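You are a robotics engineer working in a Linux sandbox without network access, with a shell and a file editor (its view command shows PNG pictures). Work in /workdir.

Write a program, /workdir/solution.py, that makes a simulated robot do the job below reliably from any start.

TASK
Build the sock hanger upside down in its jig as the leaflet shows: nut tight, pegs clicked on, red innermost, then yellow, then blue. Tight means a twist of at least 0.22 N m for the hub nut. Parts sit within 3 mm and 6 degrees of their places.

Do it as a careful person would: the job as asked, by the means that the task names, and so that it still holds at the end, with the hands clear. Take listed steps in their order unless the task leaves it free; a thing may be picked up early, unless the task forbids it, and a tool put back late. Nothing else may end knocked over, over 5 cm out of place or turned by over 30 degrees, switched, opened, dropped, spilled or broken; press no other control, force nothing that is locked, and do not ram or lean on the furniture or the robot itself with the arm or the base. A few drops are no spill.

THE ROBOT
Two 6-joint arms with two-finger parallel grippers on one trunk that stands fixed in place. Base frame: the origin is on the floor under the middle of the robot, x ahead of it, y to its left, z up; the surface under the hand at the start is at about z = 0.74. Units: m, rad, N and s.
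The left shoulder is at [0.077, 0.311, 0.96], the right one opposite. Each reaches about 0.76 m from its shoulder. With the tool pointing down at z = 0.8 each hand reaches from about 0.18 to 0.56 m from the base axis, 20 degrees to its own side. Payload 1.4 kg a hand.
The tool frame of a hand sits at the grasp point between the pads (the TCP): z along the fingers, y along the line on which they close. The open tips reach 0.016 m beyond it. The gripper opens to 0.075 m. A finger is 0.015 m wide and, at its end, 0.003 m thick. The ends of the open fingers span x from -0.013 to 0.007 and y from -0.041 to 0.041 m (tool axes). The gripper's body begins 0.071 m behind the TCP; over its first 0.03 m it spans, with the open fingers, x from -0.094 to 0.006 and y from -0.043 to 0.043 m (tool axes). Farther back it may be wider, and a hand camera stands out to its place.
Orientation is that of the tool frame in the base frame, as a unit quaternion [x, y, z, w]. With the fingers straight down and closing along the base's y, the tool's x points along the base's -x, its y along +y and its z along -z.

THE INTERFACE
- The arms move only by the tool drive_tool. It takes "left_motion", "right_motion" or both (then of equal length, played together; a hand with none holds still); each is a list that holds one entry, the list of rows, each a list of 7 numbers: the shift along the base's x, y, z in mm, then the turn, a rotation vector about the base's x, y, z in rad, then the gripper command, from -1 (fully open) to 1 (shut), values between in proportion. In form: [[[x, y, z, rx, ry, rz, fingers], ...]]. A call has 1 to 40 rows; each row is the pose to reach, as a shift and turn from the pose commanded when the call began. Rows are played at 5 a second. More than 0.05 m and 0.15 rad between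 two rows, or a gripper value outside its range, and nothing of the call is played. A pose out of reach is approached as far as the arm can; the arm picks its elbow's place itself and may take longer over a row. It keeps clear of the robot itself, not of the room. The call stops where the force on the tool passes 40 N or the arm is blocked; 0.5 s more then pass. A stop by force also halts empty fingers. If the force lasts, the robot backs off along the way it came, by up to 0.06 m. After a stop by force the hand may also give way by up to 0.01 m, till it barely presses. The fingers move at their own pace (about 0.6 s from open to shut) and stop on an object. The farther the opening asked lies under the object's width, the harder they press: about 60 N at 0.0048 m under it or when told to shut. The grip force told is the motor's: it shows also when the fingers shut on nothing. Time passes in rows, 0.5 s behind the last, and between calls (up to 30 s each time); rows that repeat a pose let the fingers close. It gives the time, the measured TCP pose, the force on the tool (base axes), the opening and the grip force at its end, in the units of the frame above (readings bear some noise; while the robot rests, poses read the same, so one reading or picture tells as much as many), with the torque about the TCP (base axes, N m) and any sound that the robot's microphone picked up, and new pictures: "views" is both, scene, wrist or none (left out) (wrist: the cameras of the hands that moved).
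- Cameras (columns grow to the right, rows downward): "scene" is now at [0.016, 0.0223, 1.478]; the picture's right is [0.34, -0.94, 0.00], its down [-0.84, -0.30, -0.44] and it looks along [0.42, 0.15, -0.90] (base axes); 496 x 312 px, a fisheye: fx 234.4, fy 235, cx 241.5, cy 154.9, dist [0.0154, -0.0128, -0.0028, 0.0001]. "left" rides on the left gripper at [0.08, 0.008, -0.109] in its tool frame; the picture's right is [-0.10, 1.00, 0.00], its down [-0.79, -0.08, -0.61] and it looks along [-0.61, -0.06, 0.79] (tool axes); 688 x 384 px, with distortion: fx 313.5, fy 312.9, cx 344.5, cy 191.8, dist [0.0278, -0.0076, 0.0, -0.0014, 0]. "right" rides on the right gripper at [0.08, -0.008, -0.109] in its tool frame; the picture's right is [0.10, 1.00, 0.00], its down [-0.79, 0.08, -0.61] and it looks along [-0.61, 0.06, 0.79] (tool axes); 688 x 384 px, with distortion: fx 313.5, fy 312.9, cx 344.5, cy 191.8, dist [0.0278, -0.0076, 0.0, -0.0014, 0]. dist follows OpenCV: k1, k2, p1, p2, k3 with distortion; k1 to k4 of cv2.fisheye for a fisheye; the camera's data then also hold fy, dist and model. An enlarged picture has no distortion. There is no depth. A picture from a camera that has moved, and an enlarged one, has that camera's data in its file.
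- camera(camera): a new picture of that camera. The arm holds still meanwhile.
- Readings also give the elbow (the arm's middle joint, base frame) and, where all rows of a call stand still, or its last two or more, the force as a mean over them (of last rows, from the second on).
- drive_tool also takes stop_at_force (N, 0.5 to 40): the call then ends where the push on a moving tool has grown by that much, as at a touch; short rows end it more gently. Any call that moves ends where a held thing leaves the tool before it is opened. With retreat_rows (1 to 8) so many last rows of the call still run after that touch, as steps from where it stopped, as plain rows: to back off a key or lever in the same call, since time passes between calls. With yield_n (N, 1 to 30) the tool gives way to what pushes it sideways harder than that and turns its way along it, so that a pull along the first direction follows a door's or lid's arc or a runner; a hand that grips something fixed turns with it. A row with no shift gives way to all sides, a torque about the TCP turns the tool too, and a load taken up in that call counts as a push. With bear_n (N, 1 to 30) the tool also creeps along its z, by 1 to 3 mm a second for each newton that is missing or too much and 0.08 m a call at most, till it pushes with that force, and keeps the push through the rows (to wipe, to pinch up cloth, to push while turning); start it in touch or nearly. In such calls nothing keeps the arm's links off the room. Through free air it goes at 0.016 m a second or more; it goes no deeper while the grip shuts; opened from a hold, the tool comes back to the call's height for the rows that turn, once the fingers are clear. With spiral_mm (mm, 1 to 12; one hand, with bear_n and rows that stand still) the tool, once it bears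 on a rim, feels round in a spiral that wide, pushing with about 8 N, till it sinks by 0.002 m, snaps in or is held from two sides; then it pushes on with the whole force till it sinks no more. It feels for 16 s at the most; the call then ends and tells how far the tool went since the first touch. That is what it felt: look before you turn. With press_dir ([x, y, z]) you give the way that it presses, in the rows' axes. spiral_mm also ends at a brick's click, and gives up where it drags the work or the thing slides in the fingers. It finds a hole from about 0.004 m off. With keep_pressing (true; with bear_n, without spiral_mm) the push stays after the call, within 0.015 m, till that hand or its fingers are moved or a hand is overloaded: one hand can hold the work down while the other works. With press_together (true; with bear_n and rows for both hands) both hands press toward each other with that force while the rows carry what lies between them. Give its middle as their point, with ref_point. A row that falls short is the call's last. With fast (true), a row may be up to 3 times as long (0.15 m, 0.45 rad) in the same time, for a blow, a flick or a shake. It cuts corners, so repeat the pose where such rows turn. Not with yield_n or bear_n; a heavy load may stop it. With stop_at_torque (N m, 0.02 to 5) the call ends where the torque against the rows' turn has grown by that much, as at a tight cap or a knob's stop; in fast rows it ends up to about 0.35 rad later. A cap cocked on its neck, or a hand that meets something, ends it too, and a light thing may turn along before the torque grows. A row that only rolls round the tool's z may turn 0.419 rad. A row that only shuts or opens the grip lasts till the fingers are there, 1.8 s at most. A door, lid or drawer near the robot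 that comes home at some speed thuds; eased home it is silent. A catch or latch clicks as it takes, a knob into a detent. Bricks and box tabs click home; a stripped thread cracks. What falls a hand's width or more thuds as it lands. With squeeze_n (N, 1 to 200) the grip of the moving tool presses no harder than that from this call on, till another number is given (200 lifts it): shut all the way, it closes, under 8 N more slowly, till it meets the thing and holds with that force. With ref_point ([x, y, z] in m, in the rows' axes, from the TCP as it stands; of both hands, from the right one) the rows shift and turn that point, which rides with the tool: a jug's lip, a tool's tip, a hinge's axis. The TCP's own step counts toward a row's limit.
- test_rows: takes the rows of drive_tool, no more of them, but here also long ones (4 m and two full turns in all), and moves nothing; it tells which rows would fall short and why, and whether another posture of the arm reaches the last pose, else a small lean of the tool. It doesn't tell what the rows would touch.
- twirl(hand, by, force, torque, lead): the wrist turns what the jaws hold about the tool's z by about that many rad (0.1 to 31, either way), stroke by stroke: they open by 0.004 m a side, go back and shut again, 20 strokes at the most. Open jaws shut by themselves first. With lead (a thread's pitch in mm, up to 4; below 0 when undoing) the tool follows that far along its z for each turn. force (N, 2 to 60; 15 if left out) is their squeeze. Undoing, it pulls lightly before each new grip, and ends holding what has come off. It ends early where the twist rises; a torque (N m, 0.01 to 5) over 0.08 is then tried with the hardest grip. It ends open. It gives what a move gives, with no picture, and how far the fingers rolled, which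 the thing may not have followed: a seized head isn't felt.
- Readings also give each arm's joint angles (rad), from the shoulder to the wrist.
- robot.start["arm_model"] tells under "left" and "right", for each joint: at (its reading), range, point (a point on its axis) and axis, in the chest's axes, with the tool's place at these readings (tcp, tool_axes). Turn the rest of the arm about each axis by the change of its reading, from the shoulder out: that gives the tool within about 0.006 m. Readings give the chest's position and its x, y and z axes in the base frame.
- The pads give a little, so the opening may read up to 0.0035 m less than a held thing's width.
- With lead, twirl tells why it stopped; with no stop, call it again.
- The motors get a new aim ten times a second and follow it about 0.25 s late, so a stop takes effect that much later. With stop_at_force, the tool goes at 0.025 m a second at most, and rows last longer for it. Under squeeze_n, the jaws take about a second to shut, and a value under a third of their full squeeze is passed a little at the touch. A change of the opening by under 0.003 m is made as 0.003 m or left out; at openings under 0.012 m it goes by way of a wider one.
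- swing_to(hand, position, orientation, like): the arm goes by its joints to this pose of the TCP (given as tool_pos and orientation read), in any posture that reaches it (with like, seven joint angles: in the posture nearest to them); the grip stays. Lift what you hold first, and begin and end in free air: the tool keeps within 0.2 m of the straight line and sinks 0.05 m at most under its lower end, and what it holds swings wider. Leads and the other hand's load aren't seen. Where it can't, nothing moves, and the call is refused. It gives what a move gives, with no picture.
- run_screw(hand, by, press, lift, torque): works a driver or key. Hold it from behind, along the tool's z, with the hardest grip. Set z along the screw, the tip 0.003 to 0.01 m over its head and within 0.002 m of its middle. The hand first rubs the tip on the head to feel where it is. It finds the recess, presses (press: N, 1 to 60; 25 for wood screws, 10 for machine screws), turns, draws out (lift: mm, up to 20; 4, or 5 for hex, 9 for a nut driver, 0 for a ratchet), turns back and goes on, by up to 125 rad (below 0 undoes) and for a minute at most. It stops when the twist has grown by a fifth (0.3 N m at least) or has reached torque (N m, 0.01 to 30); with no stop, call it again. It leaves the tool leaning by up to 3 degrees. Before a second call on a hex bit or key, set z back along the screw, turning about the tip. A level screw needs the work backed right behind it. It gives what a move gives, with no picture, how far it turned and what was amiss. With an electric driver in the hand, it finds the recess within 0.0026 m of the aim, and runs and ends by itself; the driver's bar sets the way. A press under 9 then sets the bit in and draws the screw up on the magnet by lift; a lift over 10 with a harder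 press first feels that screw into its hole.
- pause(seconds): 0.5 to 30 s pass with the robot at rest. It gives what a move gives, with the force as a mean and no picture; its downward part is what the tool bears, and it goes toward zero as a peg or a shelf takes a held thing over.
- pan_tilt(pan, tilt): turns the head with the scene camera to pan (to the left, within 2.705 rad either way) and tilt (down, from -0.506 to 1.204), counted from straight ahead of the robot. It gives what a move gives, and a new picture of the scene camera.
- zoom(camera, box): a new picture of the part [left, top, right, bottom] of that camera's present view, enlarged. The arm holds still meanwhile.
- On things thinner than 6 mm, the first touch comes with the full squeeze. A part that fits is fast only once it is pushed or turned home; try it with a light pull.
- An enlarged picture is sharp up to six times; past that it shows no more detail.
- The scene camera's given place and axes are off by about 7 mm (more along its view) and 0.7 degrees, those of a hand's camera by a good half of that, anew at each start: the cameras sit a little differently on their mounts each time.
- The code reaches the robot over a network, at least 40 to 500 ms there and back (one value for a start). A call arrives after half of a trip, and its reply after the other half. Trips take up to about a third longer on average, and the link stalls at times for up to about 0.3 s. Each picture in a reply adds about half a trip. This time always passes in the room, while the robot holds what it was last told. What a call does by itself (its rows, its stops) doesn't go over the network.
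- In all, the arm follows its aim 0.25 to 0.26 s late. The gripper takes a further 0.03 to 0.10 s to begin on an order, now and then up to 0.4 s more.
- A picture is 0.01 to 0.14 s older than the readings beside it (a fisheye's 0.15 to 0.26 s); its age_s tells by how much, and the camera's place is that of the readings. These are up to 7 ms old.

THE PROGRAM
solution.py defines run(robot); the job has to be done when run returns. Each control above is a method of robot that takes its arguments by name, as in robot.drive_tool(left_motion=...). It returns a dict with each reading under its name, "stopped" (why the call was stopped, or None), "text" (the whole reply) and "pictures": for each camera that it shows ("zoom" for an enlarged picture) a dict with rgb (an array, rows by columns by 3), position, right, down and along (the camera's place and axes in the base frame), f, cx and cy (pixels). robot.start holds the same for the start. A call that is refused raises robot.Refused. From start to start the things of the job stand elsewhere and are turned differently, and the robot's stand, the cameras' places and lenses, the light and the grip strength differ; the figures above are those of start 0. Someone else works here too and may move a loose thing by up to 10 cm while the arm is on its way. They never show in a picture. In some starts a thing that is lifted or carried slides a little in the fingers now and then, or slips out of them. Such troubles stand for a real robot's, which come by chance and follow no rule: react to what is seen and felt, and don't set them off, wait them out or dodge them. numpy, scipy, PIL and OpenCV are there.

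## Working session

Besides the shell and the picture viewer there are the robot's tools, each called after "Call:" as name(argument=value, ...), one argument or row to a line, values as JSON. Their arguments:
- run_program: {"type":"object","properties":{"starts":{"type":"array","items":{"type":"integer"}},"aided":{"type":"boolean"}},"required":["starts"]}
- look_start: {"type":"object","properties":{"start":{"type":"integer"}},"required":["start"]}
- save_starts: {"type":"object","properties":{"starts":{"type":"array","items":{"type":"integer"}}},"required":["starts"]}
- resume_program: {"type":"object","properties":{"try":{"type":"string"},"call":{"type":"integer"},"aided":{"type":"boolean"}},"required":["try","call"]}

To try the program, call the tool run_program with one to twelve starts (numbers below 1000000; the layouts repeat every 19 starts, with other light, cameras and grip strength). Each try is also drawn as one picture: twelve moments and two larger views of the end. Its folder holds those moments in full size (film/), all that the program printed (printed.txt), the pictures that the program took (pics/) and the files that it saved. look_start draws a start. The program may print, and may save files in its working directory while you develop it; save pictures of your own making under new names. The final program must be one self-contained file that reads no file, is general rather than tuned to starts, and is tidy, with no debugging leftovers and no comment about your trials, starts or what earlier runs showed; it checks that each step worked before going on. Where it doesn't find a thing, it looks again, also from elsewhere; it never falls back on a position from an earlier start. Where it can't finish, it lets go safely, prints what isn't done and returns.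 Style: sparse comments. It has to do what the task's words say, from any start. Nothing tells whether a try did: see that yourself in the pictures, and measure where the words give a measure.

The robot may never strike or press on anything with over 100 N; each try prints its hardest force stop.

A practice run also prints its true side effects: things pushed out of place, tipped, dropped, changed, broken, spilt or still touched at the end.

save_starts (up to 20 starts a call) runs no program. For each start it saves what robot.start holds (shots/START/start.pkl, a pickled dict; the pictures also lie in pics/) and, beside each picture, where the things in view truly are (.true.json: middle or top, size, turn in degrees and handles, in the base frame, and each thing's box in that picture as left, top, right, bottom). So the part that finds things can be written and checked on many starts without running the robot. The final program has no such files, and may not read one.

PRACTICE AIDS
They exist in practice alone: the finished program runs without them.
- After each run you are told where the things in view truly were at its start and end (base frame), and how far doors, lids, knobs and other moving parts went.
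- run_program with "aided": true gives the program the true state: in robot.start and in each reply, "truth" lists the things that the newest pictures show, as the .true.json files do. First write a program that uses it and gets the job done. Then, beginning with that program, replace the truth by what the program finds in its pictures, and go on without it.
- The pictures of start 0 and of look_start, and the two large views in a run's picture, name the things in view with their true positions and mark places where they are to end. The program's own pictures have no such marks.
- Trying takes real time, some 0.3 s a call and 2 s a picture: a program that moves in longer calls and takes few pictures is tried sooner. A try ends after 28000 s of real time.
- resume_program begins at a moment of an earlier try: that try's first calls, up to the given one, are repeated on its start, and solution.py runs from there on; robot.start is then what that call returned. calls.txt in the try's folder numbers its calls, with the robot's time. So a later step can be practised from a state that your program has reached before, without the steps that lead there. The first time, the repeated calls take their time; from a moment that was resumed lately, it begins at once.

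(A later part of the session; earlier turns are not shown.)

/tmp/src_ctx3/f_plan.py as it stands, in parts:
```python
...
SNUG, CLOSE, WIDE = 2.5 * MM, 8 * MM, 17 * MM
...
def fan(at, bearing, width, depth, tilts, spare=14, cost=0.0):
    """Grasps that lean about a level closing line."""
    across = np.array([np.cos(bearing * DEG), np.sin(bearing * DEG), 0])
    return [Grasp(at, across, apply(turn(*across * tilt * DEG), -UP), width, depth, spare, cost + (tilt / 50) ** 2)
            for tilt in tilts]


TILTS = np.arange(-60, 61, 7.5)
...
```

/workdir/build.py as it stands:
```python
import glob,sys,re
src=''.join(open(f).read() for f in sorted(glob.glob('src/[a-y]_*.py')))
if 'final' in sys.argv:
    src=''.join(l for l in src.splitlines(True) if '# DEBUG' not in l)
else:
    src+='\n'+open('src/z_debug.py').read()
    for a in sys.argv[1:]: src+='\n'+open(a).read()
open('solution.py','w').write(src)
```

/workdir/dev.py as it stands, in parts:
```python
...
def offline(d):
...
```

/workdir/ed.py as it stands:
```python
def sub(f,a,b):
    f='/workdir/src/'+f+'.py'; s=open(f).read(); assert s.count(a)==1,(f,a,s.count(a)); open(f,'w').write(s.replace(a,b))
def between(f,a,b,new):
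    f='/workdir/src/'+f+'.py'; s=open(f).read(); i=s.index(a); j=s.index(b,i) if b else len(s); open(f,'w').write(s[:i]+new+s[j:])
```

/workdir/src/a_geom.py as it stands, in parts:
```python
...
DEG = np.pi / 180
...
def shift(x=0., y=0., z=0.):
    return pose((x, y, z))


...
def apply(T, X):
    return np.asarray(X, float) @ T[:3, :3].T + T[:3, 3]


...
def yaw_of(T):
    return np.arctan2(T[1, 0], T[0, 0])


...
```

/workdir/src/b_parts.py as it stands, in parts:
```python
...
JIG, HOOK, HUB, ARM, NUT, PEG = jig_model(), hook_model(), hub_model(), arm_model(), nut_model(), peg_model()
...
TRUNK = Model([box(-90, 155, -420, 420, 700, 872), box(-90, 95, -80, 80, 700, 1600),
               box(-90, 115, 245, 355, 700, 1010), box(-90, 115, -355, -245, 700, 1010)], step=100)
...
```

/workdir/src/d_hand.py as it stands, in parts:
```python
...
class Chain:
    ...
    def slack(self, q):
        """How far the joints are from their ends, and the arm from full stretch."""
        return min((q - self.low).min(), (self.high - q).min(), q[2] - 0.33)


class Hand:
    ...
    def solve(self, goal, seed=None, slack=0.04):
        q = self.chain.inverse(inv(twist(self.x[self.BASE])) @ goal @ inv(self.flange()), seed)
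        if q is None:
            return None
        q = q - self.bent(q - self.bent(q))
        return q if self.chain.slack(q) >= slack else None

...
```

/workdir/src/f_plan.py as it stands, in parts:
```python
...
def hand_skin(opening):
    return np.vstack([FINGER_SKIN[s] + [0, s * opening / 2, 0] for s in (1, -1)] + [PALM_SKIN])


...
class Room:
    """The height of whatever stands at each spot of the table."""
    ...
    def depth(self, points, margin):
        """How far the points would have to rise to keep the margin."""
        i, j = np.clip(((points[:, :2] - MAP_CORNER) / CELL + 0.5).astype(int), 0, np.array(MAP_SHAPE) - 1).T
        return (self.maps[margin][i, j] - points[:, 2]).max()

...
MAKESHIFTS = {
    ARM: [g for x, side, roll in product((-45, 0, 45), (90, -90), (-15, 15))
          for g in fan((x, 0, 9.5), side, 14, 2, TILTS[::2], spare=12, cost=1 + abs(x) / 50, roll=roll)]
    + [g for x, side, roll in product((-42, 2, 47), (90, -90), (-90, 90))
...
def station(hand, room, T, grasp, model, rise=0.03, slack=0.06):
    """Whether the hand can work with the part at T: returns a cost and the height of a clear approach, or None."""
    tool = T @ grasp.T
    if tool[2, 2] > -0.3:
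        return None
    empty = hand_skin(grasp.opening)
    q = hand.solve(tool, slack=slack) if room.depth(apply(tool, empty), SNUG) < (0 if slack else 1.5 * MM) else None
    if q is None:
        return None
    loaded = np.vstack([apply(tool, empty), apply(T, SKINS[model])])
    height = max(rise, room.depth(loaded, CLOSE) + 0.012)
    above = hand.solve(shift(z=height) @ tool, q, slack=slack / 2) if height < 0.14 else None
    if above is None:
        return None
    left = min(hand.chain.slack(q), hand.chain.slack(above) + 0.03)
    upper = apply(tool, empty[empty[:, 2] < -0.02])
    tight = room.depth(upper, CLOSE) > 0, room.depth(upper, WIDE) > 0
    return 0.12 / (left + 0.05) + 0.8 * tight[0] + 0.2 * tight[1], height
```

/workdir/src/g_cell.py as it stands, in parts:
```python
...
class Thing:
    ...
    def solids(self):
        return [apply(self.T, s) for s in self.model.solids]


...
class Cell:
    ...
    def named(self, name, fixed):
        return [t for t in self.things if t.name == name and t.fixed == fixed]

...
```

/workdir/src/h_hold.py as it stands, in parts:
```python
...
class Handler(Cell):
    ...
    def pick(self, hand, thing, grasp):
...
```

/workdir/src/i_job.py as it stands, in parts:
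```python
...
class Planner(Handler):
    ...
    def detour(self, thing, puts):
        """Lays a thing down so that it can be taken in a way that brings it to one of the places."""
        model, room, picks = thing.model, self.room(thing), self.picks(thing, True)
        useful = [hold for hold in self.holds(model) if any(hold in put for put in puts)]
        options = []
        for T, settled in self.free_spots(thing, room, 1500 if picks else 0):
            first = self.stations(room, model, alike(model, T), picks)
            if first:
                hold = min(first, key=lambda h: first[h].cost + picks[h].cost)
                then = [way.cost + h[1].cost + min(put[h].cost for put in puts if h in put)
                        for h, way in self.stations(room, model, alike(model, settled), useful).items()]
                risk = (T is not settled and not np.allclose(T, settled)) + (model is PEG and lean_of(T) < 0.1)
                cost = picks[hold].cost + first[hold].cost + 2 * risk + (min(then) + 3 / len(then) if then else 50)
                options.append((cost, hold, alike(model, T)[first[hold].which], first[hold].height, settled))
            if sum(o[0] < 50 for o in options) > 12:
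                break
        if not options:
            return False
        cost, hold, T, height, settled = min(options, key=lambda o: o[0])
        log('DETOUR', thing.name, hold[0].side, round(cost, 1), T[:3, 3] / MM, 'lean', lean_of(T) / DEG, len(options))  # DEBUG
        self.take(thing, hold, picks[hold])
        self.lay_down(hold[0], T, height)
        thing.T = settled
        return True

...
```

```bash
cd /workdir && cat > /tmp/a.py <<'E'
import sys; sys.path.insert(0,'/workdir')
from dev import *
np.set_printoptions(precision=2)
job,_=offline('/workdir/runs/027_start13')
t=min(job.named('arm',False),key=lambda t:t.T[0,3]); print(t.T[:3,3],yaw_of(t.T)/DEG, job.jig.T[:3,3],yaw_of(job.jig.T)/DEG)
room=job.room(t); r2=Room([s for u in job.things if u is not t for s in u.solids()]); r3=Room(TRUNK.solids)
h=job.hands[1]
out=[]
for x in range(-75,76,10):
  for side in (90,-90):
    for roll in (-30,-20,-10,0,10,20,30):
      for tilt,g in zip(TILTS,fan((x,0,9),side,14,2.5,TILTS,roll=roll,spare=12)):
        tool=t.T@g.T; e=apply(tool,hand_skin(g.opening)); a,b=r2.depth(e,SNUG),r3.depth(e,SNUG)
        if max(a,b)<0.012:
            q=h.solve(tool,slack=-1)
            if q is not None and h.chain.slack(q)>0.0: out.append((x,side,roll,tilt,round(a*1e3),round(b*1e3),round(h.chain.slack(q),2),station(h,room,t.T,g,ARM)))
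print(len(out))
for o in out:
    if o[2]==0 or o[-1]: print(*o[:-1],o[-1] and np.round(o[-1],2))
E
python3 /tmp/a.py | head -70
```

```text
[ 0.22 -0.29  0.74] -129.92799358550437 [ 0.38 -0.09  0.74] -51.13962859657835
90
25 -90 0 7.5 -5 9 0.39 None
35 -90 0 7.5 -5 9 0.36 None
35 -90 0 15.0 -1 3 0.46 None
45 -90 0 7.5 -5 9 0.33 None
45 -90 0 15.0 -5 3 0.42 None
55 -90 0 15.0 -5 3 0.39 None
55 -90 0 22.5 -4 -1 0.49 None
65 -90 0 22.5 -4 -1 0.45 None
65 -90 0 30.0 -4 -4 0.55 None
```

```bash
cd /workdir && ls runs/027_start13/film; python3 -c "
import cv2,glob
f=sorted(glob.glob('runs/027_start13/film/*.png')); a=[cv2.imread(x) for x in f]; print([x.shape for x in a]); cv2.imwrite('v/a.jpg',a[-1])"
```

```text
00_0s.png
01_23s.png
02_69s.png
03_103s.png
04_135s.png
05_187s.png
06_255s.png
07_318s.png
08_392s.png
09_430s.png
10_458s.png
11_471s.png
[(400, 640, 3), (400, 640, 3), (400, 640, 3), (400, 640, 3), (400, 640, 3), (400, 640, 3), (400, 640, 3), (400, 640, 3), (400, 640, 3), (400, 640, 3), (400, 640, 3), (400, 640, 3)]
```

View /workdir/runs/027_start13/film.png

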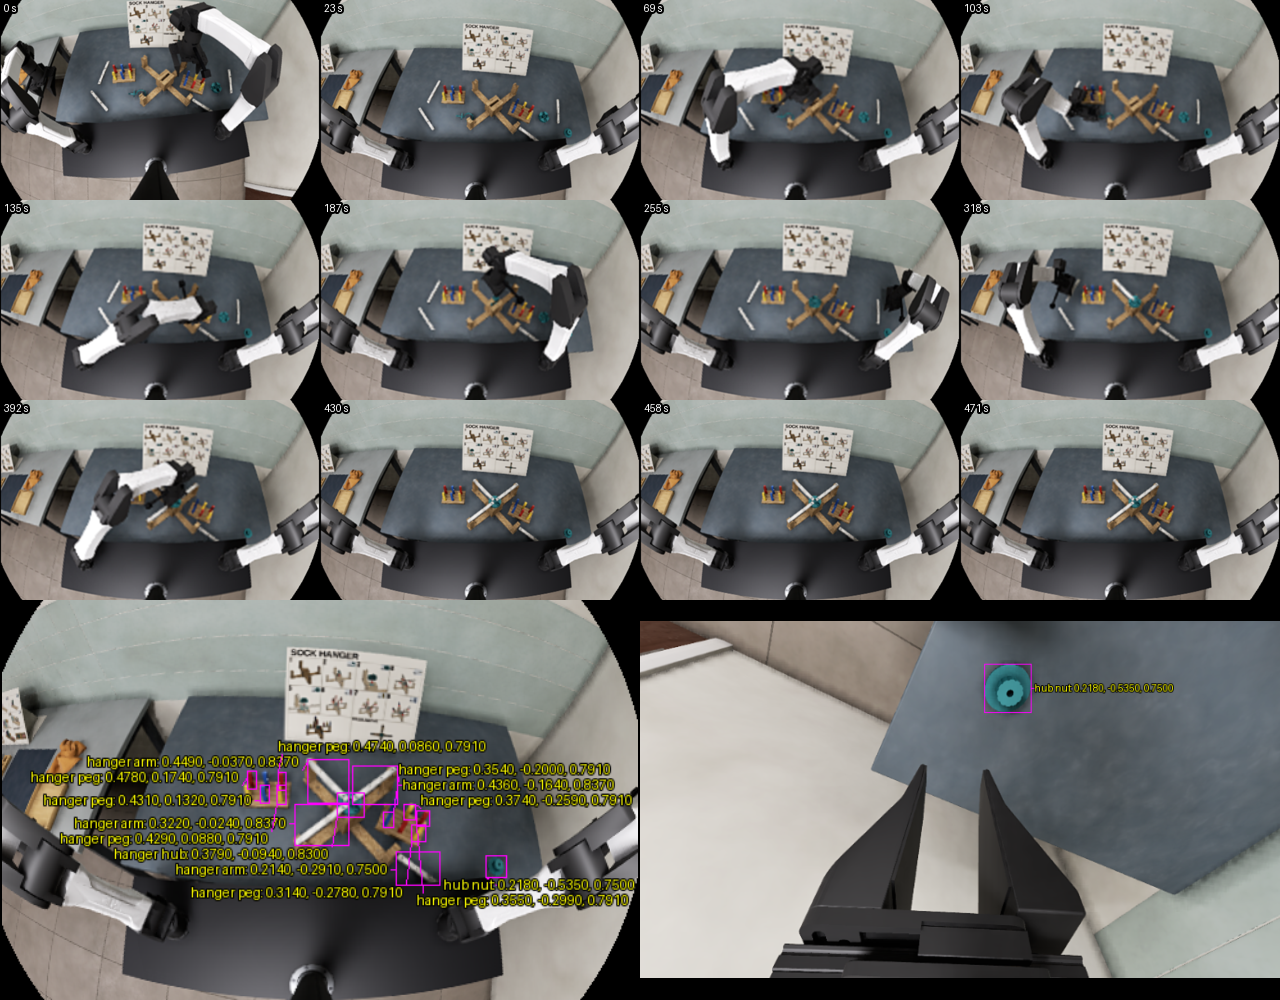

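```bash
cd /workdir && python3 - <<'E'
from ed import *
sub('f_plan','''    height = max(rise, room.depth(loaded, CLOSE) + 0.012)
    above = hand.solve(shift(z=height) @ tool, q, slack=slack / 2) if height < 0.14 else None
    if above is None:
        return None
''','''    height = max(rise, room.depth(loaded, CLOSE) + 0.012)
    hemmed = height > 0.14
    if hemmed:
        height = rise
    above = hand.solve(shift(z=height) @ tool, q, slack=slack / 2)
    if above is None:
        return None
''')
sub('f_plan','0.2 * tight[1], height','0.2 * tight[1] + 3 * hemmed, height')
E
python3 /tmp/a.py | head -70
```

```text
[ 0.22 -0.29  0.74] -129.92799358550437 [ 0.38 -0.09  0.74] -51.13962859657835
90
25 -90 0 7.5 -5 9 0.39 None
35 -90 -10 15.0 -2 -2 0.56 [4.2  0.03]
35 -90 0 7.5 -5 9 0.36 None
35 -90 0 15.0 -1 3 0.46 None
45 -90 -10 15.0 -2 -2 0.53 [4.21 0.03]
45 -90 -10 22.5 -1 -1 0.61 [4.18 0.03]
45 -90 -10 30.0 -1 -1 0.71 [4.16 0.03]
45 -90 0 7.5 -5 9 0.33 None
45 -90 0 15.0 -5 3 0.42 None
55 -90 -10 15.0 -2 -2 0.5 [4.22 0.03]
55 -90 -10 22.5 -1 -1 0.58 [4.19 0.03]
55 -90 -10 30.0 -1 -1 0.67 [4.17 0.03]
55 -90 0 15.0 -5 3 0.39 None
55 -90 0 22.5 -4 -1 0.49 [4.22 0.03]
65 -90 -10 22.5 -1 -1 0.55 [4.2  0.03]
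65 -90 -10 30.0 -1 -1 0.63 [4.18 0.03]
65 -90 0 22.5 -4 -1 0.45 [4.24 0.03]
65 -90 0 30.0 -4 -4 0.55 [4.2  0.03]
```

```bash
cd /workdir && python3 - <<'E'
from ed import *
sub('f_plan','''product((-45, 0, 45), (90, -90), (-15, 15))
          for g in fan((x, 0, 9.5), side, 14, 2, TILTS[::2], spare=12, cost=1 + abs(x) / 50, roll=roll)]''','''product((-65, -45, 0, 45, 60), (90, -90), (-15, -6, 6, 15))
          for g in fan((x, 0, 9.5), side, 14, 2.5, TILTS, spare=12, cost=abs(roll) / 15 + abs(x) / 50, roll=roll)]''')
sub('i_job','''        model, room, picks = thing.model, self.room(thing), self.picks(thing, True)
''','''        model, room = thing.model, self.room(thing)
        picks = dict(sorted(self.picks(thing, True).items(), key=lambda pick: pick[1])[:40])
''')
E
python3 feas.py -v runs/027_start13 | grep -E "DETOUR|TROUBLE|start13"; (python3 feas.py runs/014_start5 runs/014_start7 & python3 feas.py runs/014_start8 runs/011_start15; wait)
```

```text
start13 h:l38 h:r8 a:r8 a:l45 a:l38 a:l15 n:r8 span180 r:r15 r:r8 r:l23 r:l23 y:l23 y:l15 y:r8 y:r15 b:r45 b:r38 b:l30 b:l8 sim 605 cpu 48
{'hook': 418, 'hub': 17, 'nut': 16, 'arm': 125, 'peg': 34}
start8 h:l45 h:r23 a:r30 a:l23 a:l15 <DETOUR arm right 2.4 [244.6  -0.  740. ] lean 0.0 18> a:r15 n:r38 span135 r:r30 r:r23 r:l23 r:l15 y:l23 y:l8 y:r38 y:r7 b:r38 b:r7 b:l30 b:l8 sim 624 cpu 62
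{'hook': 418, 'hub': 17, 'nut': 16, 'arm': 125, 'peg': 34}
start5 h:l45 h:l30 a:l38 a:r15 a:r8 <DETOUR arm left 1.4 [251.5  86.6 740. ] lean 0.0 21> a:r0 n:r8 span180 r:r23 r:r15 r:r8 r:l30 y:l30 y:l8 y:r15 y:r8 b:r23 b:r8 b:l30 b:l8 sim 618 cpu 62
start7 h:l52 h:r0 a:r23 a:r15 a:l15 <DETOUR arm left 1.1 [263.3 248.7 740. ] lean 0.0 29> a:r23 n:r8 span180 r:r15 r:r15 r:l30 r:l23 y:l8 y:l23 y:r8 y:r15 b:r23 b:r23 b:l23 b:l15 sim 622 cpu 63
start15 h:r68 h:r30 a:r15 a:r15 a:l45 <DETOUR arm left 1.5 [263.3 248.7 740. ] lean 0.0 54> a:r23 n:r8 span180 r:r30 r:r15 r:l52 r:l30 y:l23 y:r60 y:r38 y:r30 b:r45 b:r8 b:l23 <DETOUR blue peg left 5.0 [422.1 244.6 740. ] lean 0.0 14> b:l45 sim 649 cpu 70
```

```bash
cd /workdir && python3 build.py
```

```text
(no output)
```

Call:
run_program(
  starts=[32,17,18,19,39,21,22,24,26,27,34,33],
  aided=true,
)

```text
start 32: the program ran to its end; ended at 525 s after 309 calls; force stops 0; side effects: hanger arm is still touched; picture: runs/028_start32/film.png
truly, at the start (base frame, m): hanger hook middle [0.329, 0.06, 0.751], turned -4.0 degrees; hanger hub middle [0.323, -0.387, 0.747], turned -173.0 degrees; hanger arm middle [0.493, 0.255, 0.75], turned -19.0 degrees; hanger arm middle [0.214, -0.291, 0.75], turned -130.0 degrees; hanger arm middle [0.316, 0.278, 0.75], turned -141.0 degrees; hanger arm middle [0.358, -0.494, 0.75], turned -14.0 degrees; hub nut middle [0.218, -0.535, 0.75], turned -175.0 degrees; hanger peg middle [0.478, 0.174, 0.791], turned -2.0 degrees; hanger peg middle [0.374, -0.259, 0.791], turned -27.0 degrees; hanger peg middle [0.354, -0.2, 0.791], turned -27.0 degrees; hanger peg middle [0.474, 0.086, 0.791], turned -2.0 degrees; hanger peg middle [0.314, -0.278, 0.791], turned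 -27.0 degrees; hanger peg middle [0.431, 0.132, 0.791], turned -2.0 degrees; hanger peg middle [0.355, -0.299, 0.791], turned -27.0 degrees; hanger peg middle [0.429, 0.088, 0.791], turned -2.0 degrees; hanger peg middle [0.394, -0.22, 0.791], turned -27.0 degrees
truly, at the end (base frame, m): hanger hook middle [0.379, -0.096, 0.803], turned -51.0 degrees; hanger hub middle [0.379, -0.096, 0.831], turned -49.0 degrees; hanger arm middle [0.493, 0.255, 0.75], turned -19.0 degrees; hanger arm middle [0.456, -0.039, 0.855], turned 38.0 degrees; hanger arm middle [0.316, 0.278, 0.75], turned -141.0 degrees; hanger arm middle [0.322, -0.026, 0.838], turned 129.0 degrees; hub nut middle [0.218, -0.535, 0.75], turned -175.0 degrees; hanger peg middle [0.478, 0.174, 0.791], turned -2.0 degrees; hanger peg middle [0.374, -0.259, 0.791], turned -27.0 degrees; hanger peg middle [0.354, -0.2, 0.791], turned -27.0 degrees; hanger peg middle [0.474, 0.086, 0.791], turned -2.0 degrees; hanger peg middle [0.314, -0.278, 0.791], turned -27.0 degrees; hanger peg middle [0.431, 0.132, 0.791], turned -2.0 degrees; hanger peg middle [0.355, -0.299, 0.791], turned -27.0 degrees; hanger peg middle [0.429, 0.088, 0.791], turned -2.0 degrees; hanger peg middle [0.394, -0.22, 0.791], turned -27.0 degrees
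Stopped because there is no place to lay the arm down. Not fitted: 3 x arm, 1 x nut, 4 x red peg, 4 x yellow peg, 4 x blue peg.
While clearing the hands: there is no place to lay the arm down.
While clearing the hands: there is no place to lay the arm down.
While clearing the hands: there is no place to lay the arm down.

start 17: the program ran to its end; ended at 305 s after 161 calls; force stops 1, the hardest at 43 N; side effects: hanger hook is still touched; picture: runs/028_start17/film.png
truly, at the start (base frame, m): hanger hook middle [0.262, 0.189, 0.751], turned 23.0 degrees; hanger hub middle [0.254, -0.075, 0.747], turned -94.0 degrees; hanger arm middle [0.439, 0.099, 0.75], turned 29.0 degrees; hanger arm middle [0.317, -0.33, 0.75], turned -15.0 degrees; hanger arm middle [0.268, 0.385, 0.75], turned 56.0 degrees; hanger arm middle [0.465, -0.448, 0.75], turned 121.0 degrees; hub nut middle [0.314, -0.48, 0.75], turned 73.0 degrees; hanger peg middle [0.469, 0.276, 0.791], turned -8.0 degrees; hanger peg middle [0.444, -0.226, 0.791], turned -5.0 degrees; hanger peg middle [0.456, 0.189, 0.791], turned -8.0 degrees; hanger peg middle [0.436, -0.313, 0.791], turned -5.0 degrees; hanger peg middle [0.418, 0.239, 0.791], turned -8.0 degrees; hanger peg middle [0.481, -0.317, 0.791], turned -5.0 degrees; hanger peg middle [0.412, 0.195, 0.791], turned -8.0 degrees; hanger peg middle [0.488, -0.23, 0.791], turned -5.0 degrees; hanger peg middle [0.44, -0.27, 0.791], turned -5.0 degrees
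truly, at the end (base frame, m): hanger hook middle [0.418, -0.041, 0.852], turned 139.0 degrees; hanger hub middle [0.254, -0.075, 0.747], turned -94.0 degrees; hanger arm middle [0.439, 0.099, 0.75], turned 29.0 degrees; hanger arm middle [0.317, -0.33, 0.75], turned -15.0 degrees; hanger arm middle [0.268, 0.385, 0.75], turned 56.0 degrees; hanger arm middle [0.465, -0.448, 0.75], turned 121.0 degrees; hub nut middle [0.314, -0.48, 0.75], turned 73.0 degrees; hanger peg middle [0.485, -0.273, 0.791], turned -5.0 degrees; hanger peg middle [0.444, -0.226, 0.791], turned -5.0 degrees; hanger peg middle [0.456, 0.189, 0.791], turned -8.0 degrees; hanger peg middle [0.436, -0.313, 0.791], turned -5.0 degrees; hanger peg middle [0.418, 0.239, 0.791], turned -8.0 degrees; hanger peg middle [0.481, -0.317, 0.791], turned -5.0 degrees; hanger peg middle [0.412, 0.195, 0.791], turned -8.0 degrees; hanger peg middle [0.488, -0.23, 0.791], turned -5.0 degrees; hanger peg middle [0.44, -0.27, 0.791], turned -5.0 degrees
Stopped because there is no place to lay the hook down. Not fitted: 1 x hook, 1 x hub, 4 x arm, 1 x nut, 4 x red peg, 4 x yellow peg, 4 x blue peg.
While clearing the hands: there is no place to lay the hook down.
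While clearing the hands: there is no place to lay the hook down.
While clearing the hands: there is no place to lay the hook down.

start 18: the program ran to its end; ended at 397 s after 221 calls; force stops 0; side effects: none; picture: runs/028_start18/film.png
truly, at the start (base frame, m): hanger hook middle [0.308, 0.202, 0.751], turned 18.0 degrees; hanger hub middle [0.488, -0.259, 0.747], turned 122.0 degrees; hanger arm middle [0.296, 0.299, 0.75], turned -178.0 degrees; hanger arm middle [0.54, 0.29, 0.75], turned -3.0 degrees; hanger arm middle [0.332, -0.368, 0.75], turned 159.0 degrees; hub nut middle [0.495, -0.394, 0.75], turned 145.0 degrees; hanger peg middle [0.499, 0.202, 0.791], turned -39.0 degrees; hanger peg middle [0.388, -0.24, 0.791], turned -14.0 degrees; hanger peg middle [0.355, -0.187, 0.791], turned -14.0 degrees; hanger peg middle [0.444, 0.134, 0.791], turned -39.0 degrees; hanger peg middle [0.333, -0.272, 0.791], turned -14.0 degrees; hanger peg middle [0.437, 0.196, 0.791], turned -39.0 degrees; hanger peg middle [0.377, -0.283, 0.791], turned -14.0 degrees; hanger peg middle [0.409, 0.162, 0.791], turned -39.0 degrees; hanger peg middle [0.398, -0.198, 0.791], turned -14.0 degrees; hanger peg middle [0.344, -0.229, 0.791], turned -14.0 degrees
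truly, at the end (base frame, m): hanger hook middle [0.385, -0.064, 0.803], turned 128.0 degrees; hanger hub middle [0.385, -0.064, 0.83], turned -52.0 degrees; hanger arm middle [0.329, 0.007, 0.837], turned 129.0 degrees; hanger arm middle [0.166, -0.385, 0.75], turned -94.0 degrees; hanger arm middle [0.456, -0.008, 0.837], turned 38.0 degrees; hanger arm middle [0.316, -0.12, 0.837], turned -141.0 degrees; hub nut middle [0.495, -0.394, 0.75], turned 145.0 degrees; hanger peg middle [0.499, 0.202, 0.791], turned -39.0 degrees; hanger peg middle [0.388, -0.24, 0.791], turned -14.0 degrees; hanger peg middle [0.355, -0.187, 0.791], turned -14.0 degrees; hanger peg middle [0.444, 0.134, 0.791], turned -39.0 degrees; hanger peg middle [0.333, -0.272, 0.791], turned -14.0 degrees; hanger peg middle [0.437, 0.196, 0.791], turned -39.0 degrees; hanger peg middle [0.377, -0.283, 0.791], turned -14.0 degrees; hanger peg middle [0.409, 0.162, 0.791], turned -39.0 degrees; hanger peg middle [0.398, -0.198, 0.791], turned -14.0 degrees
Stopped because no arm was found. Not fitted: 1 x arm, 1 x nut, 4 x red peg, 4 x yellow peg, 4 x blue peg.

start 19: the program ran to its end; ended at 1780 s after 786 calls; force stops 0; side effects: none; picture: runs/028_start19/film.png
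truly, at the start (base frame, m): hanger hook middle [0.334, 0.129, 0.751], turned -25.0 degrees; hanger hub middle [0.534, -0.196, 0.747], turned -2.0 degrees; hanger arm middle [0.597, 0.262, 0.75], turned -72.0 degrees; hanger arm middle [0.449, -0.465, 0.75], turned 19.0 degrees; hanger arm middle [0.423, 0.373, 0.75], turned -12.0 degrees; hanger arm middle [0.475, -0.607, 0.75], turned 34.0 degrees; hub nut middle [0.318, -0.06, 0.75], turned 170.0 degrees; hanger peg middle [0.463, 0.227, 0.791], turned 4.0 degrees; hanger peg middle [0.56, -0.331, 0.791], turned -5.0 degrees; hanger peg middle [0.519, -0.284, 0.791], turned -5.0 degrees; hanger peg middle [0.469, 0.139, 0.791], turned 4.0 degrees; hanger peg middle [0.512, -0.371, 0.791], turned -5.0 degrees; hanger peg middle [0.421, 0.18, 0.791], turned 4.0 degrees; hanger peg middle [0.557, -0.375, 0.791], turned -5.0 degrees; hanger peg middle [0.424, 0.136, 0.791], turned 4.0 degrees; hanger peg middle [0.564, -0.287, 0.791], turned -5.0 degrees
truly, at the end (base frame, m): hanger hub middle [0.482, -0.083, 0.83], turned -44.0 degrees; hanger arm middle [0.422, -0.15, 0.837], turned -132.0 degrees; hanger arm middle [0.416, -0.023, 0.837], turned 138.0 degrees; hanger arm middle [0.549, -0.143, 0.837], turned -41.0 degrees; hanger arm middle [0.543, -0.017, 0.837], turned 48.0 degrees; hub nut middle [0.482, -0.083, 0.849], turned -63.0 degrees; hanger peg middle [0.431, -0.036, 0.876], turned -42.0 degrees; hanger peg middle [0.405, -0.169, 0.876], turned 49.0 degrees; hanger peg middle [0.601, -0.19, 0.876], turned -42.0 degrees; hanger peg middle [0.53, -0.032, 0.876], turned 48.0 degrees; hanger peg middle [0.397, -0.006, 0.876], turned 138.0 degrees; hanger peg middle [0.364, 0.024, 0.876], turned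 -42.0 degrees; hanger peg middle [0.534, -0.13, 0.876], turned 138.0 degrees; hanger peg middle [0.568, -0.16, 0.876], turned -42.0 degrees; hanger peg middle [0.375, -0.202, 0.876], turned 48.0 degrees; hanger peg middle [0.435, -0.135, 0.876], turned 48.0 degrees
The sock hanger is built.

start 39: the program ran to its end; ended at 1705 s after 703 calls; force stops 0; side effects: none; picture: runs/028_start39/film.png
truly, at the start (base frame, m): hanger hook middle [0.377, 0.252, 0.751], turned -27.0 degrees; hanger hub middle [0.39, -0.325, 0.747], turned -136.0 degrees; hanger arm middle [0.614, 0.408, 0.75], turned -27.0 degrees; hanger arm middle [0.473, -0.438, 0.75], turned -153.0 degrees; hanger arm middle [0.403, 0.532, 0.75], turned -68.0 degrees; hanger arm middle [0.309, -0.433, 0.75], turned 105.0 degrees; hub nut middle [0.3, -0.125, 0.75], turned -139.0 degrees; hanger peg middle [0.541, 0.271, 0.791], turned 33.0 degrees; hanger peg middle [0.524, -0.201, 0.791], turned -13.0 degrees; hanger peg middle [0.49, -0.148, 0.791], turned -13.0 degrees; hanger peg middle [0.59, 0.197, 0.791], turned 33.0 degrees; hanger peg middle [0.471, -0.234, 0.791], turned -13.0 degrees; hanger peg middle [0.528, 0.209, 0.791], turned 33.0 degrees; hanger peg middle [0.515, -0.244, 0.791], turned -13.0 degrees; hanger peg middle [0.552, 0.172, 0.791], turned 33.0 degrees; hanger peg middle [0.534, -0.158, 0.791], turned -13.0 degrees
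truly, at the end (base frame, m): hanger hub middle [0.472, -0.008, 0.83], turned -136.0 degrees; hanger arm middle [0.533, 0.057, 0.837], turned 47.0 degrees; hanger arm middle [0.41, -0.073, 0.837], turned -133.0 degrees; hanger arm middle [0.406, 0.054, 0.837], turned 137.0 degrees; hanger arm middle [0.537, -0.069, 0.837], turned -43.0 degrees; hub nut middle [0.471, -0.007, 0.849], turned -92.0 degrees; hanger peg middle [0.423, -0.058, 0.876], turned 47.0 degrees; hanger peg middle [0.393, -0.091, 0.876], turned 47.0 degrees; hanger peg middle [0.589, -0.117, 0.876], turned -44.0 degrees; hanger peg middle [0.52, 0.043, 0.876], turned 48.0 degrees; hanger peg middle [0.556, -0.086, 0.876], turned -43.0 degrees; hanger peg middle [0.581, 0.109, 0.876], turned 47.0 degrees; hanger peg middle [0.523, -0.056, 0.876], turned -43.0 degrees; hanger peg middle [0.388, 0.071, 0.876], turned -42.0 degrees; hanger peg middle [0.362, -0.124, 0.876], turned -133.0 degrees; hanger peg middle [0.421, 0.04, 0.876], turned -43.0 degrees
The sock hanger is built.

start 21: the program ran to its end; ended at 575 s after 231 calls; force stops 0; side effects: none; picture: runs/028_start21/film.png
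truly, at the start (base frame, m): hanger hook middle [0.21, 0.095, 0.751], turned -6.0 degrees; hanger hub middle [0.269, -0.081, 0.747], turned -6.0 degrees; hanger arm middle [0.452, 0.271, 0.75], turned -1.0 degrees; hanger arm middle [0.214, -0.301, 0.75], turned -80.0 degrees; hanger arm middle [0.307, 0.376, 0.75], turned -164.0 degrees; hanger arm middle [0.416, -0.609, 0.75], turned 97.0 degrees; hub nut middle [0.364, -0.234, 0.75], turned 120.0 degrees; hanger peg middle [0.442, 0.122, 0.791], turned -32.0 degrees; hanger peg middle [0.502, -0.303, 0.791], turned 3.0 degrees; hanger peg middle [0.455, -0.261, 0.791], turned 3.0 degrees; hanger peg middle [0.396, 0.047, 0.791], turned -32.0 degrees; hanger peg middle [0.46, -0.349, 0.791], turned 3.0 degrees; hanger peg middle [0.381, 0.109, 0.791], turned -32.0 degrees; hanger peg middle [0.505, -0.347, 0.791], turned 3.0 degrees; hanger peg middle [0.358, 0.071, 0.791], turned -32.0 degrees; hanger peg middle [0.5, -0.259, 0.791], turned 3.0 degrees
truly, at the end (base frame, m): hanger hook middle [0.374, -0.066, 0.803], turned 135.0 degrees; hanger hub middle [0.226, -0.045, 0.747], turned -5.0 degrees; hanger arm middle [0.452, 0.271, 0.75], turned -1.0 degrees; hanger arm middle [0.214, -0.301, 0.75], turned -80.0 degrees; hanger arm middle [0.307, 0.376, 0.75], turned -164.0 degrees; hanger arm middle [0.416, -0.609, 0.75], turned 97.0 degrees; hub nut middle [0.364, -0.234, 0.75], turned 120.0 degrees; hanger peg middle [0.442, 0.122, 0.791], turned -32.0 degrees; hanger peg middle [0.502, -0.303, 0.791], turned 3.0 degrees; hanger peg middle [0.455, -0.261, 0.791], turned 3.0 degrees; hanger peg middle [0.396, 0.047, 0.791], turned -32.0 degrees; hanger peg middle [0.46, -0.349, 0.791], turned 3.0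 degrees; hanger peg middle [0.381, 0.109, 0.791], turned -32.0 degrees; hanger peg middle [0.505, -0.347, 0.791], turned 3.0 degrees; hanger peg middle [0.358, 0.071, 0.791], turned -32.0 degrees; hanger peg middle [0.5, -0.259, 0.791], turned 3.0 degrees
Stopped because the right arm was stopped on its way. Not fitted: 1 x hub, 4 x arm, 1 x nut, 4 x red peg, 4 x yellow peg, 4 x blue peg.

start 22: the program ran to its end; ended at 4122 s after 2739 calls; force stops 0; side effects: none; picture: runs/028_start22/film.png
truly, at the start (base frame, m): hanger hook middle [0.348, 0.203, 0.751], turned -9.0 degrees; hanger hub middle [0.336, -0.239, 0.747], turned 38.0 degrees; hanger arm middle [0.49, 0.363, 0.75], turned -22.0 degrees; hanger arm middle [0.385, -0.346, 0.75], turned -7.0 degrees; hanger arm middle [0.558, 0.481, 0.75], turned 158.0 degrees; hanger arm middle [0.508, -0.436, 0.75], turned -11.0 degrees; hub nut middle [0.452, -0.116, 0.75], turned -149.0 degrees; hanger peg middle [0.525, 0.262, 0.791], turned 2.0 degrees; hanger peg middle [0.507, -0.253, 0.791], turned -6.0 degrees; hanger peg middle [0.467, -0.204, 0.791], turned -6.0 degrees; hanger peg middle [0.529, 0.174, 0.791], turned 2.0 degrees; hanger peg middle [0.457, -0.292, 0.791], turned -6.0 degrees; hanger peg middle [0.482, 0.216, 0.791], turned 2.0 degrees; hanger peg middle [0.502, -0.297, 0.791], turned -6.0 degrees; hanger peg middle [0.484, 0.172, 0.791], turned 2.0 degrees; hanger peg middle [0.512, -0.209, 0.791], turned -6.0 degrees
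truly, at the end (base frame, m): hanger hook middle [0.462, 0.015, 0.803], turned -49.0 degrees; hanger hub middle [0.461, 0.015, 0.83], turned -48.0 degrees; hanger arm middle [0.393, -0.044, 0.837], turned -139.0 degrees; hanger arm middle [0.528, 0.076, 0.837], turned 43.0 degrees; hanger arm middle [0.402, 0.082, 0.837], turned 132.0 degrees; hanger arm middle [0.522, -0.052, 0.837], turned -48.0 degrees; hub nut middle [0.452, -0.116, 0.75], turned -149.0 degrees; hanger peg middle [0.525, 0.262, 0.791], turned 2.0 degrees; hanger peg middle [0.507, -0.253, 0.791], turned -6.0 degrees; hanger peg middle [0.467, -0.204, 0.791], turned -6.0 degrees; hanger peg middle [0.529, 0.174, 0.791], turned 2.0 degrees; hanger peg middle [0.457, -0.292, 0.791], turned -6.0 degrees; hanger peg middle [0.482, 0.216, 0.791], turned 2.0 degrees; hanger peg middle [0.502, -0.297, 0.791], turned -6.0 degrees; hanger peg middle [0.484, 0.172, 0.791], turned 2.0 degrees; hanger peg middle [0.512, -0.209, 0.791], turned -6.0 degrees
Stopped because no arm was found. Not fitted: 1 x arm, 1 x nut, 4 x red peg, 4 x yellow peg, 4 x blue peg.

start 24: the program ran to its end; ended at 1291 s after 557 calls; force stops 0; side effects: none; picture: runs/028_start24/film.png
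truly, at the start (base frame, m): hanger hook middle [0.251, 0.053, 0.751], turned -23.0 degrees; hanger hub middle [0.242, -0.15, 0.747], turned 69.0 degrees; hanger arm middle [0.38, 0.242, 0.75], turned -10.0 degrees; hanger arm middle [0.321, -0.391, 0.75], turned 102.0 degrees; hanger arm middle [0.411, 0.325, 0.75], turned 29.0 degrees; hanger arm middle [0.536, -0.56, 0.75], turned 13.0 degrees; hub nut middle [0.348, -0.564, 0.75], turned -25.0 degrees; hanger peg middle [0.412, 0.162, 0.791], turned 8.0 degrees; hanger peg middle [0.486, -0.409, 0.791], turned 3.0 degrees; hanger peg middle [0.439, -0.367, 0.791], turned 3.0 degrees; hanger peg middle [0.424, 0.075, 0.791], turned 8.0 degrees; hanger peg middle [0.444, -0.455, 0.791], turned 3.0 degrees; hanger peg middle [0.374, 0.112, 0.791], turned 8.0 degrees; hanger peg middle [0.489, -0.452, 0.791], turned 3.0 degrees; hanger peg middle [0.38, 0.069, 0.791], turned 8.0 degrees; hanger peg middle [0.483, -0.365, 0.791], turned 3.0 degrees
truly, at the end (base frame, m): hanger hub middle [0.403, -0.126, 0.83], turned 133.0 degrees; hanger arm middle [0.34, -0.063, 0.837], turned 136.0 degrees; hanger arm middle [0.34, -0.19, 0.837], turned -134.0 degrees; hanger arm middle [0.466, -0.189, 0.837], turned -44.0 degrees; hanger arm middle [0.467, -0.063, 0.837], turned 45.0 degrees; hub nut middle [0.403, -0.126, 0.849], turned 128.0 degrees; hanger peg middle [0.453, -0.077, 0.876], turned 46.0 degrees; hanger peg middle [0.536, -0.467, 0.747], turned -39.0 degrees; hanger peg middle [0.438, -0.367, 0.791], turned 3.0 degrees; hanger peg middle [0.452, -0.175, 0.876], turned -45.0 degrees; hanger peg middle [0.322, -0.208, 0.876], turned 47.0 degrees; hanger peg middle [0.373, 0.112, 0.791], turned 8.0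 degrees; hanger peg middle [0.354, -0.077, 0.876], turned 136.0 degrees; hanger peg middle [0.485, -0.207, 0.876], turned -44.0 degrees; hanger peg middle [0.483, -0.365, 0.791], turned 3.0 degrees; hanger peg middle [0.354, -0.176, 0.876], turned 46.0 degrees
Stopped because the yellow peg lies where it cannot be taken. Not fitted: 1 x yellow peg, 4 x blue peg.

start 26: the program ran to its end; ended at 1319 s after 604 calls; force stops 0; side effects: none; picture: runs/028_start26/film.png
truly, at the start (base frame, m): hanger hook middle [0.274, 0.083, 0.751], turned 33.0 degrees; hanger hub middle [0.26, -0.266, 0.747], turned -18.0 degrees; hanger arm middle [0.352, 0.279, 0.75], turned 166.0 degrees; hanger arm middle [0.487, -0.6, 0.75], turned -130.0 degrees; hanger arm middle [0.329, 0.352, 0.75], turned -165.0 degrees; hanger arm middle [0.506, -0.457, 0.75], turned -28.0 degrees; hub nut middle [0.284, -0.497, 0.75], turned 13.0 degrees; hanger peg middle [0.444, 0.175, 0.791], turned 13.0 degrees; hanger peg middle [0.5, -0.325, 0.791], turned -22.0 degrees; hanger peg middle [0.475, -0.267, 0.791], turned -22.0 degrees; hanger peg middle [0.464, 0.089, 0.791], turned 13.0 degrees; hanger peg middle [0.442, -0.349, 0.791], turned -22.0 degrees; hanger peg middle [0.41, 0.122, 0.791], turned 13.0 degrees; hanger peg middle [0.483, -0.366, 0.791], turned -22.0 degrees; hanger peg middle [0.42, 0.079, 0.791], turned 13.0 degrees; hanger peg middle [0.517, -0.284, 0.791], turned -22.0 degrees
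truly, at the end (base frame, m): hanger hook middle [0.404, -0.089, 0.803], turned 137.0 degrees; hanger hub middle [0.405, -0.088, 0.83], turned 137.0 degrees; hanger arm middle [0.337, -0.029, 0.837], turned 139.0 degrees; hanger arm middle [0.473, -0.148, 0.837], turned -41.0 degrees; hanger arm middle [0.345, -0.156, 0.837], turned -131.0 degrees; hanger arm middle [0.464, -0.021, 0.837], turned 49.0 degrees; hub nut middle [0.405, -0.089, 0.849], turned 158.0 degrees; hanger peg middle [0.358, -0.141, 0.876], turned 49.0 degrees; hanger peg middle [0.329, -0.175, 0.876], turned -131.0 degrees; hanger peg middle [0.526, -0.194, 0.876], turned -41.0 degrees; hanger peg middle [0.451, -0.036, 0.877], turned 49.0 degrees; hanger peg middle [0.491, -0.164, 0.876], turned -41.0 degrees; hanger peg middle [0.51, 0.032, 0.876], turned 49.0 degrees; hanger peg middle [0.352, -0.042, 0.876], turned -41.0 degrees; hanger peg middle [0.318, -0.013, 0.876], turned -40.0 degrees; hanger peg middle [0.299, -0.209, 0.876], turned -131.0 degrees
The sock hanger is built.

start 27: the program ran to its end; ended at 1659 s after 740 calls; force stops 0; side effects: none; picture: runs/028_start27/film.png
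truly, at the start (base frame, m): hanger hook middle [0.325, 0.286, 0.751], turned 6.0 degrees; hanger hub middle [0.359, -0.351, 0.747], turned 110.0 degrees; hanger arm middle [0.477, 0.187, 0.75], turned -4.0 degrees; hanger arm middle [0.602, -0.262, 0.75], turned -80.0 degrees; hanger arm middle [0.46, 0.509, 0.75], turned 126.0 degrees; hanger arm middle [0.336, -0.217, 0.75], turned 76.0 degrees; hub nut middle [0.503, -0.047, 0.75], turned 127.0 degrees; hanger peg middle [0.451, 0.357, 0.791], turned 24.0 degrees; hanger peg middle [0.532, -0.211, 0.791], turned 2.0 degrees; hanger peg middle [0.485, -0.169, 0.791], turned 2.0 degrees; hanger peg middle [0.487, 0.277, 0.791], turned 24.0 degrees; hanger peg middle [0.489, -0.257, 0.791], turned 2.0 degrees; hanger peg middle [0.428, 0.299, 0.791], turned 24.0 degrees; hanger peg middle [0.533, -0.255, 0.791], turned 2.0 degrees; hanger peg middle [0.446, 0.259, 0.791], turned 24.0 degrees; hanger peg middle [0.53, -0.167, 0.791], turned 2.0 degrees
truly, at the end (base frame, m): hanger hub middle [0.475, 0.043, 0.83], turned 48.0 degrees; hanger arm middle [0.544, -0.015, 0.837], turned -39.0 degrees; hanger arm middle [0.417, -0.026, 0.837], turned -130.0 degrees; hanger arm middle [0.406, 0.1, 0.837], turned 141.0 degrees; hanger arm middle [0.533, 0.112, 0.837], turned 51.0 degrees; hub nut middle [0.475, 0.043, 0.849], turned 156.0 degrees; hanger peg middle [0.421, 0.088, 0.876], turned -39.0 degrees; hanger peg middle [0.563, -0.031, 0.876], turned -40.0 degrees; hanger peg middle [0.598, -0.059, 0.876], turned -40.0 degrees; hanger peg middle [0.52, 0.096, 0.876], turned 51.0 degrees; hanger peg middle [0.401, -0.045, 0.876], turned 50.0 degrees; hanger peg middle [0.577, 0.166, 0.876], turned 51.0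 degrees; hanger peg middle [0.43, -0.011, 0.876], turned 50.0 degrees; hanger peg middle [0.386, 0.116, 0.876], turned -39.0 degrees; hanger peg middle [0.372, -0.08, 0.876], turned 50.0 degrees; hanger peg middle [0.528, -0.002, 0.876], turned -41.0 degrees
The sock hanger is built.

start 34: the program ran to its end; ended at 454 s after 268 calls; force stops 0; side effects: hanger arm on the floor; picture: runs/028_start34/film.png
truly, at the start (base frame, m): hanger hook middle [0.42, 0.104, 0.751], turned 21.0 degrees; hanger hub middle [0.547, -0.227, 0.747], turned 79.0 degrees; hanger arm middle [0.495, 0.244, 0.75], turned 5.0 degrees; hanger arm middle [0.468, -0.485, 0.75], turned -179.0 degrees; hanger arm middle [0.454, 0.383, 0.75], turned -6.0 degrees; hanger arm middle [0.335, -0.498, 0.75], turned 104.0 degrees; hub nut middle [0.371, -0.324, 0.75], turned 75.0 degrees; hanger peg middle [0.631, 0.173, 0.791], turned -10.0 degrees; hanger peg middle [0.539, -0.367, 0.791], turned 3.0 degrees; hanger peg middle [0.492, -0.325, 0.791], turned 3.0 degrees; hanger peg middle [0.616, 0.086, 0.791], turned -10.0 degrees; hanger peg middle [0.497, -0.413, 0.791], turned 3.0 degrees; hanger peg middle [0.58, 0.137, 0.791], turned -10.0 degrees; hanger peg middle [0.542, -0.411, 0.791], turned 3.0 degrees; hanger peg middle [0.572, 0.094, 0.791], turned -10.0 degrees; hanger peg middle [0.537, -0.323, 0.791], turned 3.0 degrees
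truly, at the end (base frame, m): hanger hook middle [0.507, -0.112, 0.803], turned 136.0 degrees; hanger hub middle [0.507, -0.112, 0.83], turned 46.0 degrees; hanger arm middle [0.571, -0.173, 0.837], turned -44.0 degrees; hanger arm middle [0.444, -0.177, 0.837], turned -134.0 degrees; hanger arm middle [0.442, -0.049, 0.837], turned 135.0 degrees; hub nut middle [0.371, -0.324, 0.75], turned 75.0 degrees; hanger peg middle [0.631, 0.173, 0.791], turned -10.0 degrees; hanger peg middle [0.539, -0.367, 0.791], turned 3.0 degrees; hanger peg middle [0.492, -0.325, 0.791], turned 3.0 degrees; hanger peg middle [0.616, 0.086, 0.791], turned -10.0 degrees; hanger peg middle [0.497, -0.413, 0.791], turned 3.0 degrees; hanger peg middle [0.58, 0.137, 0.791], turned -10.0 degrees; hanger peg middle [0.542, -0.411, 0.791], turned 3.0 degrees; hanger peg middle [0.572, 0.094, 0.791], turned -10.0 degrees; hanger peg middle [0.537, -0.323, 0.791], turned 3.0 degrees; hanger peg middle [0.494, -0.369, 0.791], turned 3.0 degrees
Stopped because no arm was found. Not fitted: 1 x arm, 1 x nut, 4 x red peg, 4 x yellow peg, 4 x blue peg.

start 33: the program ran to its end; ended at 117 s after 51 calls; force stops 0; side effects: hanger hook is still touched; picture: runs/028_start33/film.png
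truly, at the start (base frame, m): hanger hook middle [0.343, 0.16, 0.751], turned 14.0 degrees; hanger hub middle [0.324, -0.206, 0.747], turned -15.0 degrees; hanger arm middle [0.349, 0.323, 0.75], turned -12.0 degrees; hanger arm middle [0.271, -0.014, 0.75], turned 104.0 degrees; hanger arm middle [0.333, 0.54, 0.75], turned 13.0 degrees; hanger arm middle [0.545, -0.452, 0.75], turned -174.0 degrees; hub nut middle [0.391, -0.419, 0.75], turned 102.0 degrees; hanger peg middle [0.463, 0.256, 0.791], turned 27.0 degrees; hanger peg middle [0.518, -0.205, 0.791], turned 20.0 degrees; hanger peg middle [0.461, -0.179, 0.791], turned 20.0 degrees; hanger peg middle [0.502, 0.177, 0.791], turned 27.0 degrees; hanger peg middle [0.491, -0.262, 0.791], turned 20.0 degrees; hanger peg middle [0.442, 0.196, 0.791], turned 27.0 degrees; hanger peg middle [0.533, -0.247, 0.791], turned 20.0 degrees; hanger peg middle [0.462, 0.157, 0.791], turned 27.0 degrees; hanger peg middle [0.504, -0.164, 0.791], turned 20.0 degrees
truly, at the end (base frame, m): hanger hook middle [0.427, -0.004, 0.884], turned -42.0 degrees; hanger hub middle [0.324, -0.206, 0.747], turned -15.0 degrees; hanger arm middle [0.349, 0.323, 0.75], turned -12.0 degrees; hanger arm middle [0.271, -0.014, 0.75], turned 104.0 degrees; hanger arm middle [0.333, 0.54, 0.75], turned 13.0 degrees; hanger arm middle [0.545, -0.452, 0.75], turned -174.0 degrees; hub nut middle [0.391, -0.419, 0.75], turned 102.0 degrees; hanger peg middle [0.463, 0.256, 0.791], turned 27.0 degrees; hanger peg middle [0.518, -0.205, 0.791], turned 20.0 degrees; hanger peg middle [0.461, -0.179, 0.791], turned 20.0 degrees; hanger peg middle [0.502, 0.177, 0.791], turned 27.0 degrees; hanger peg middle [0.491, -0.262, 0.791], turned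 20.0 degrees; hanger peg middle [0.442, 0.196, 0.791], turned 27.0 degrees; hanger peg middle [0.533, -0.247, 0.791], turned 20.0 degrees; hanger peg middle [0.462, 0.157, 0.791], turned 27.0 degrees; hanger peg middle [0.504, -0.164, 0.791], turned 20.0 degrees
Stopped because there is no place to lay the hook down. Not fitted: 1 x hook, 1 x hub, 4 x arm, 1 x nut, 4 x red peg, 4 x yellow peg, 4 x blue peg.
While clearing the hands: there is no place to lay the hook down.
While clearing the hands: there is no place to lay the hook down.
While clearing the hands: there is no place to lay the hook down.
```

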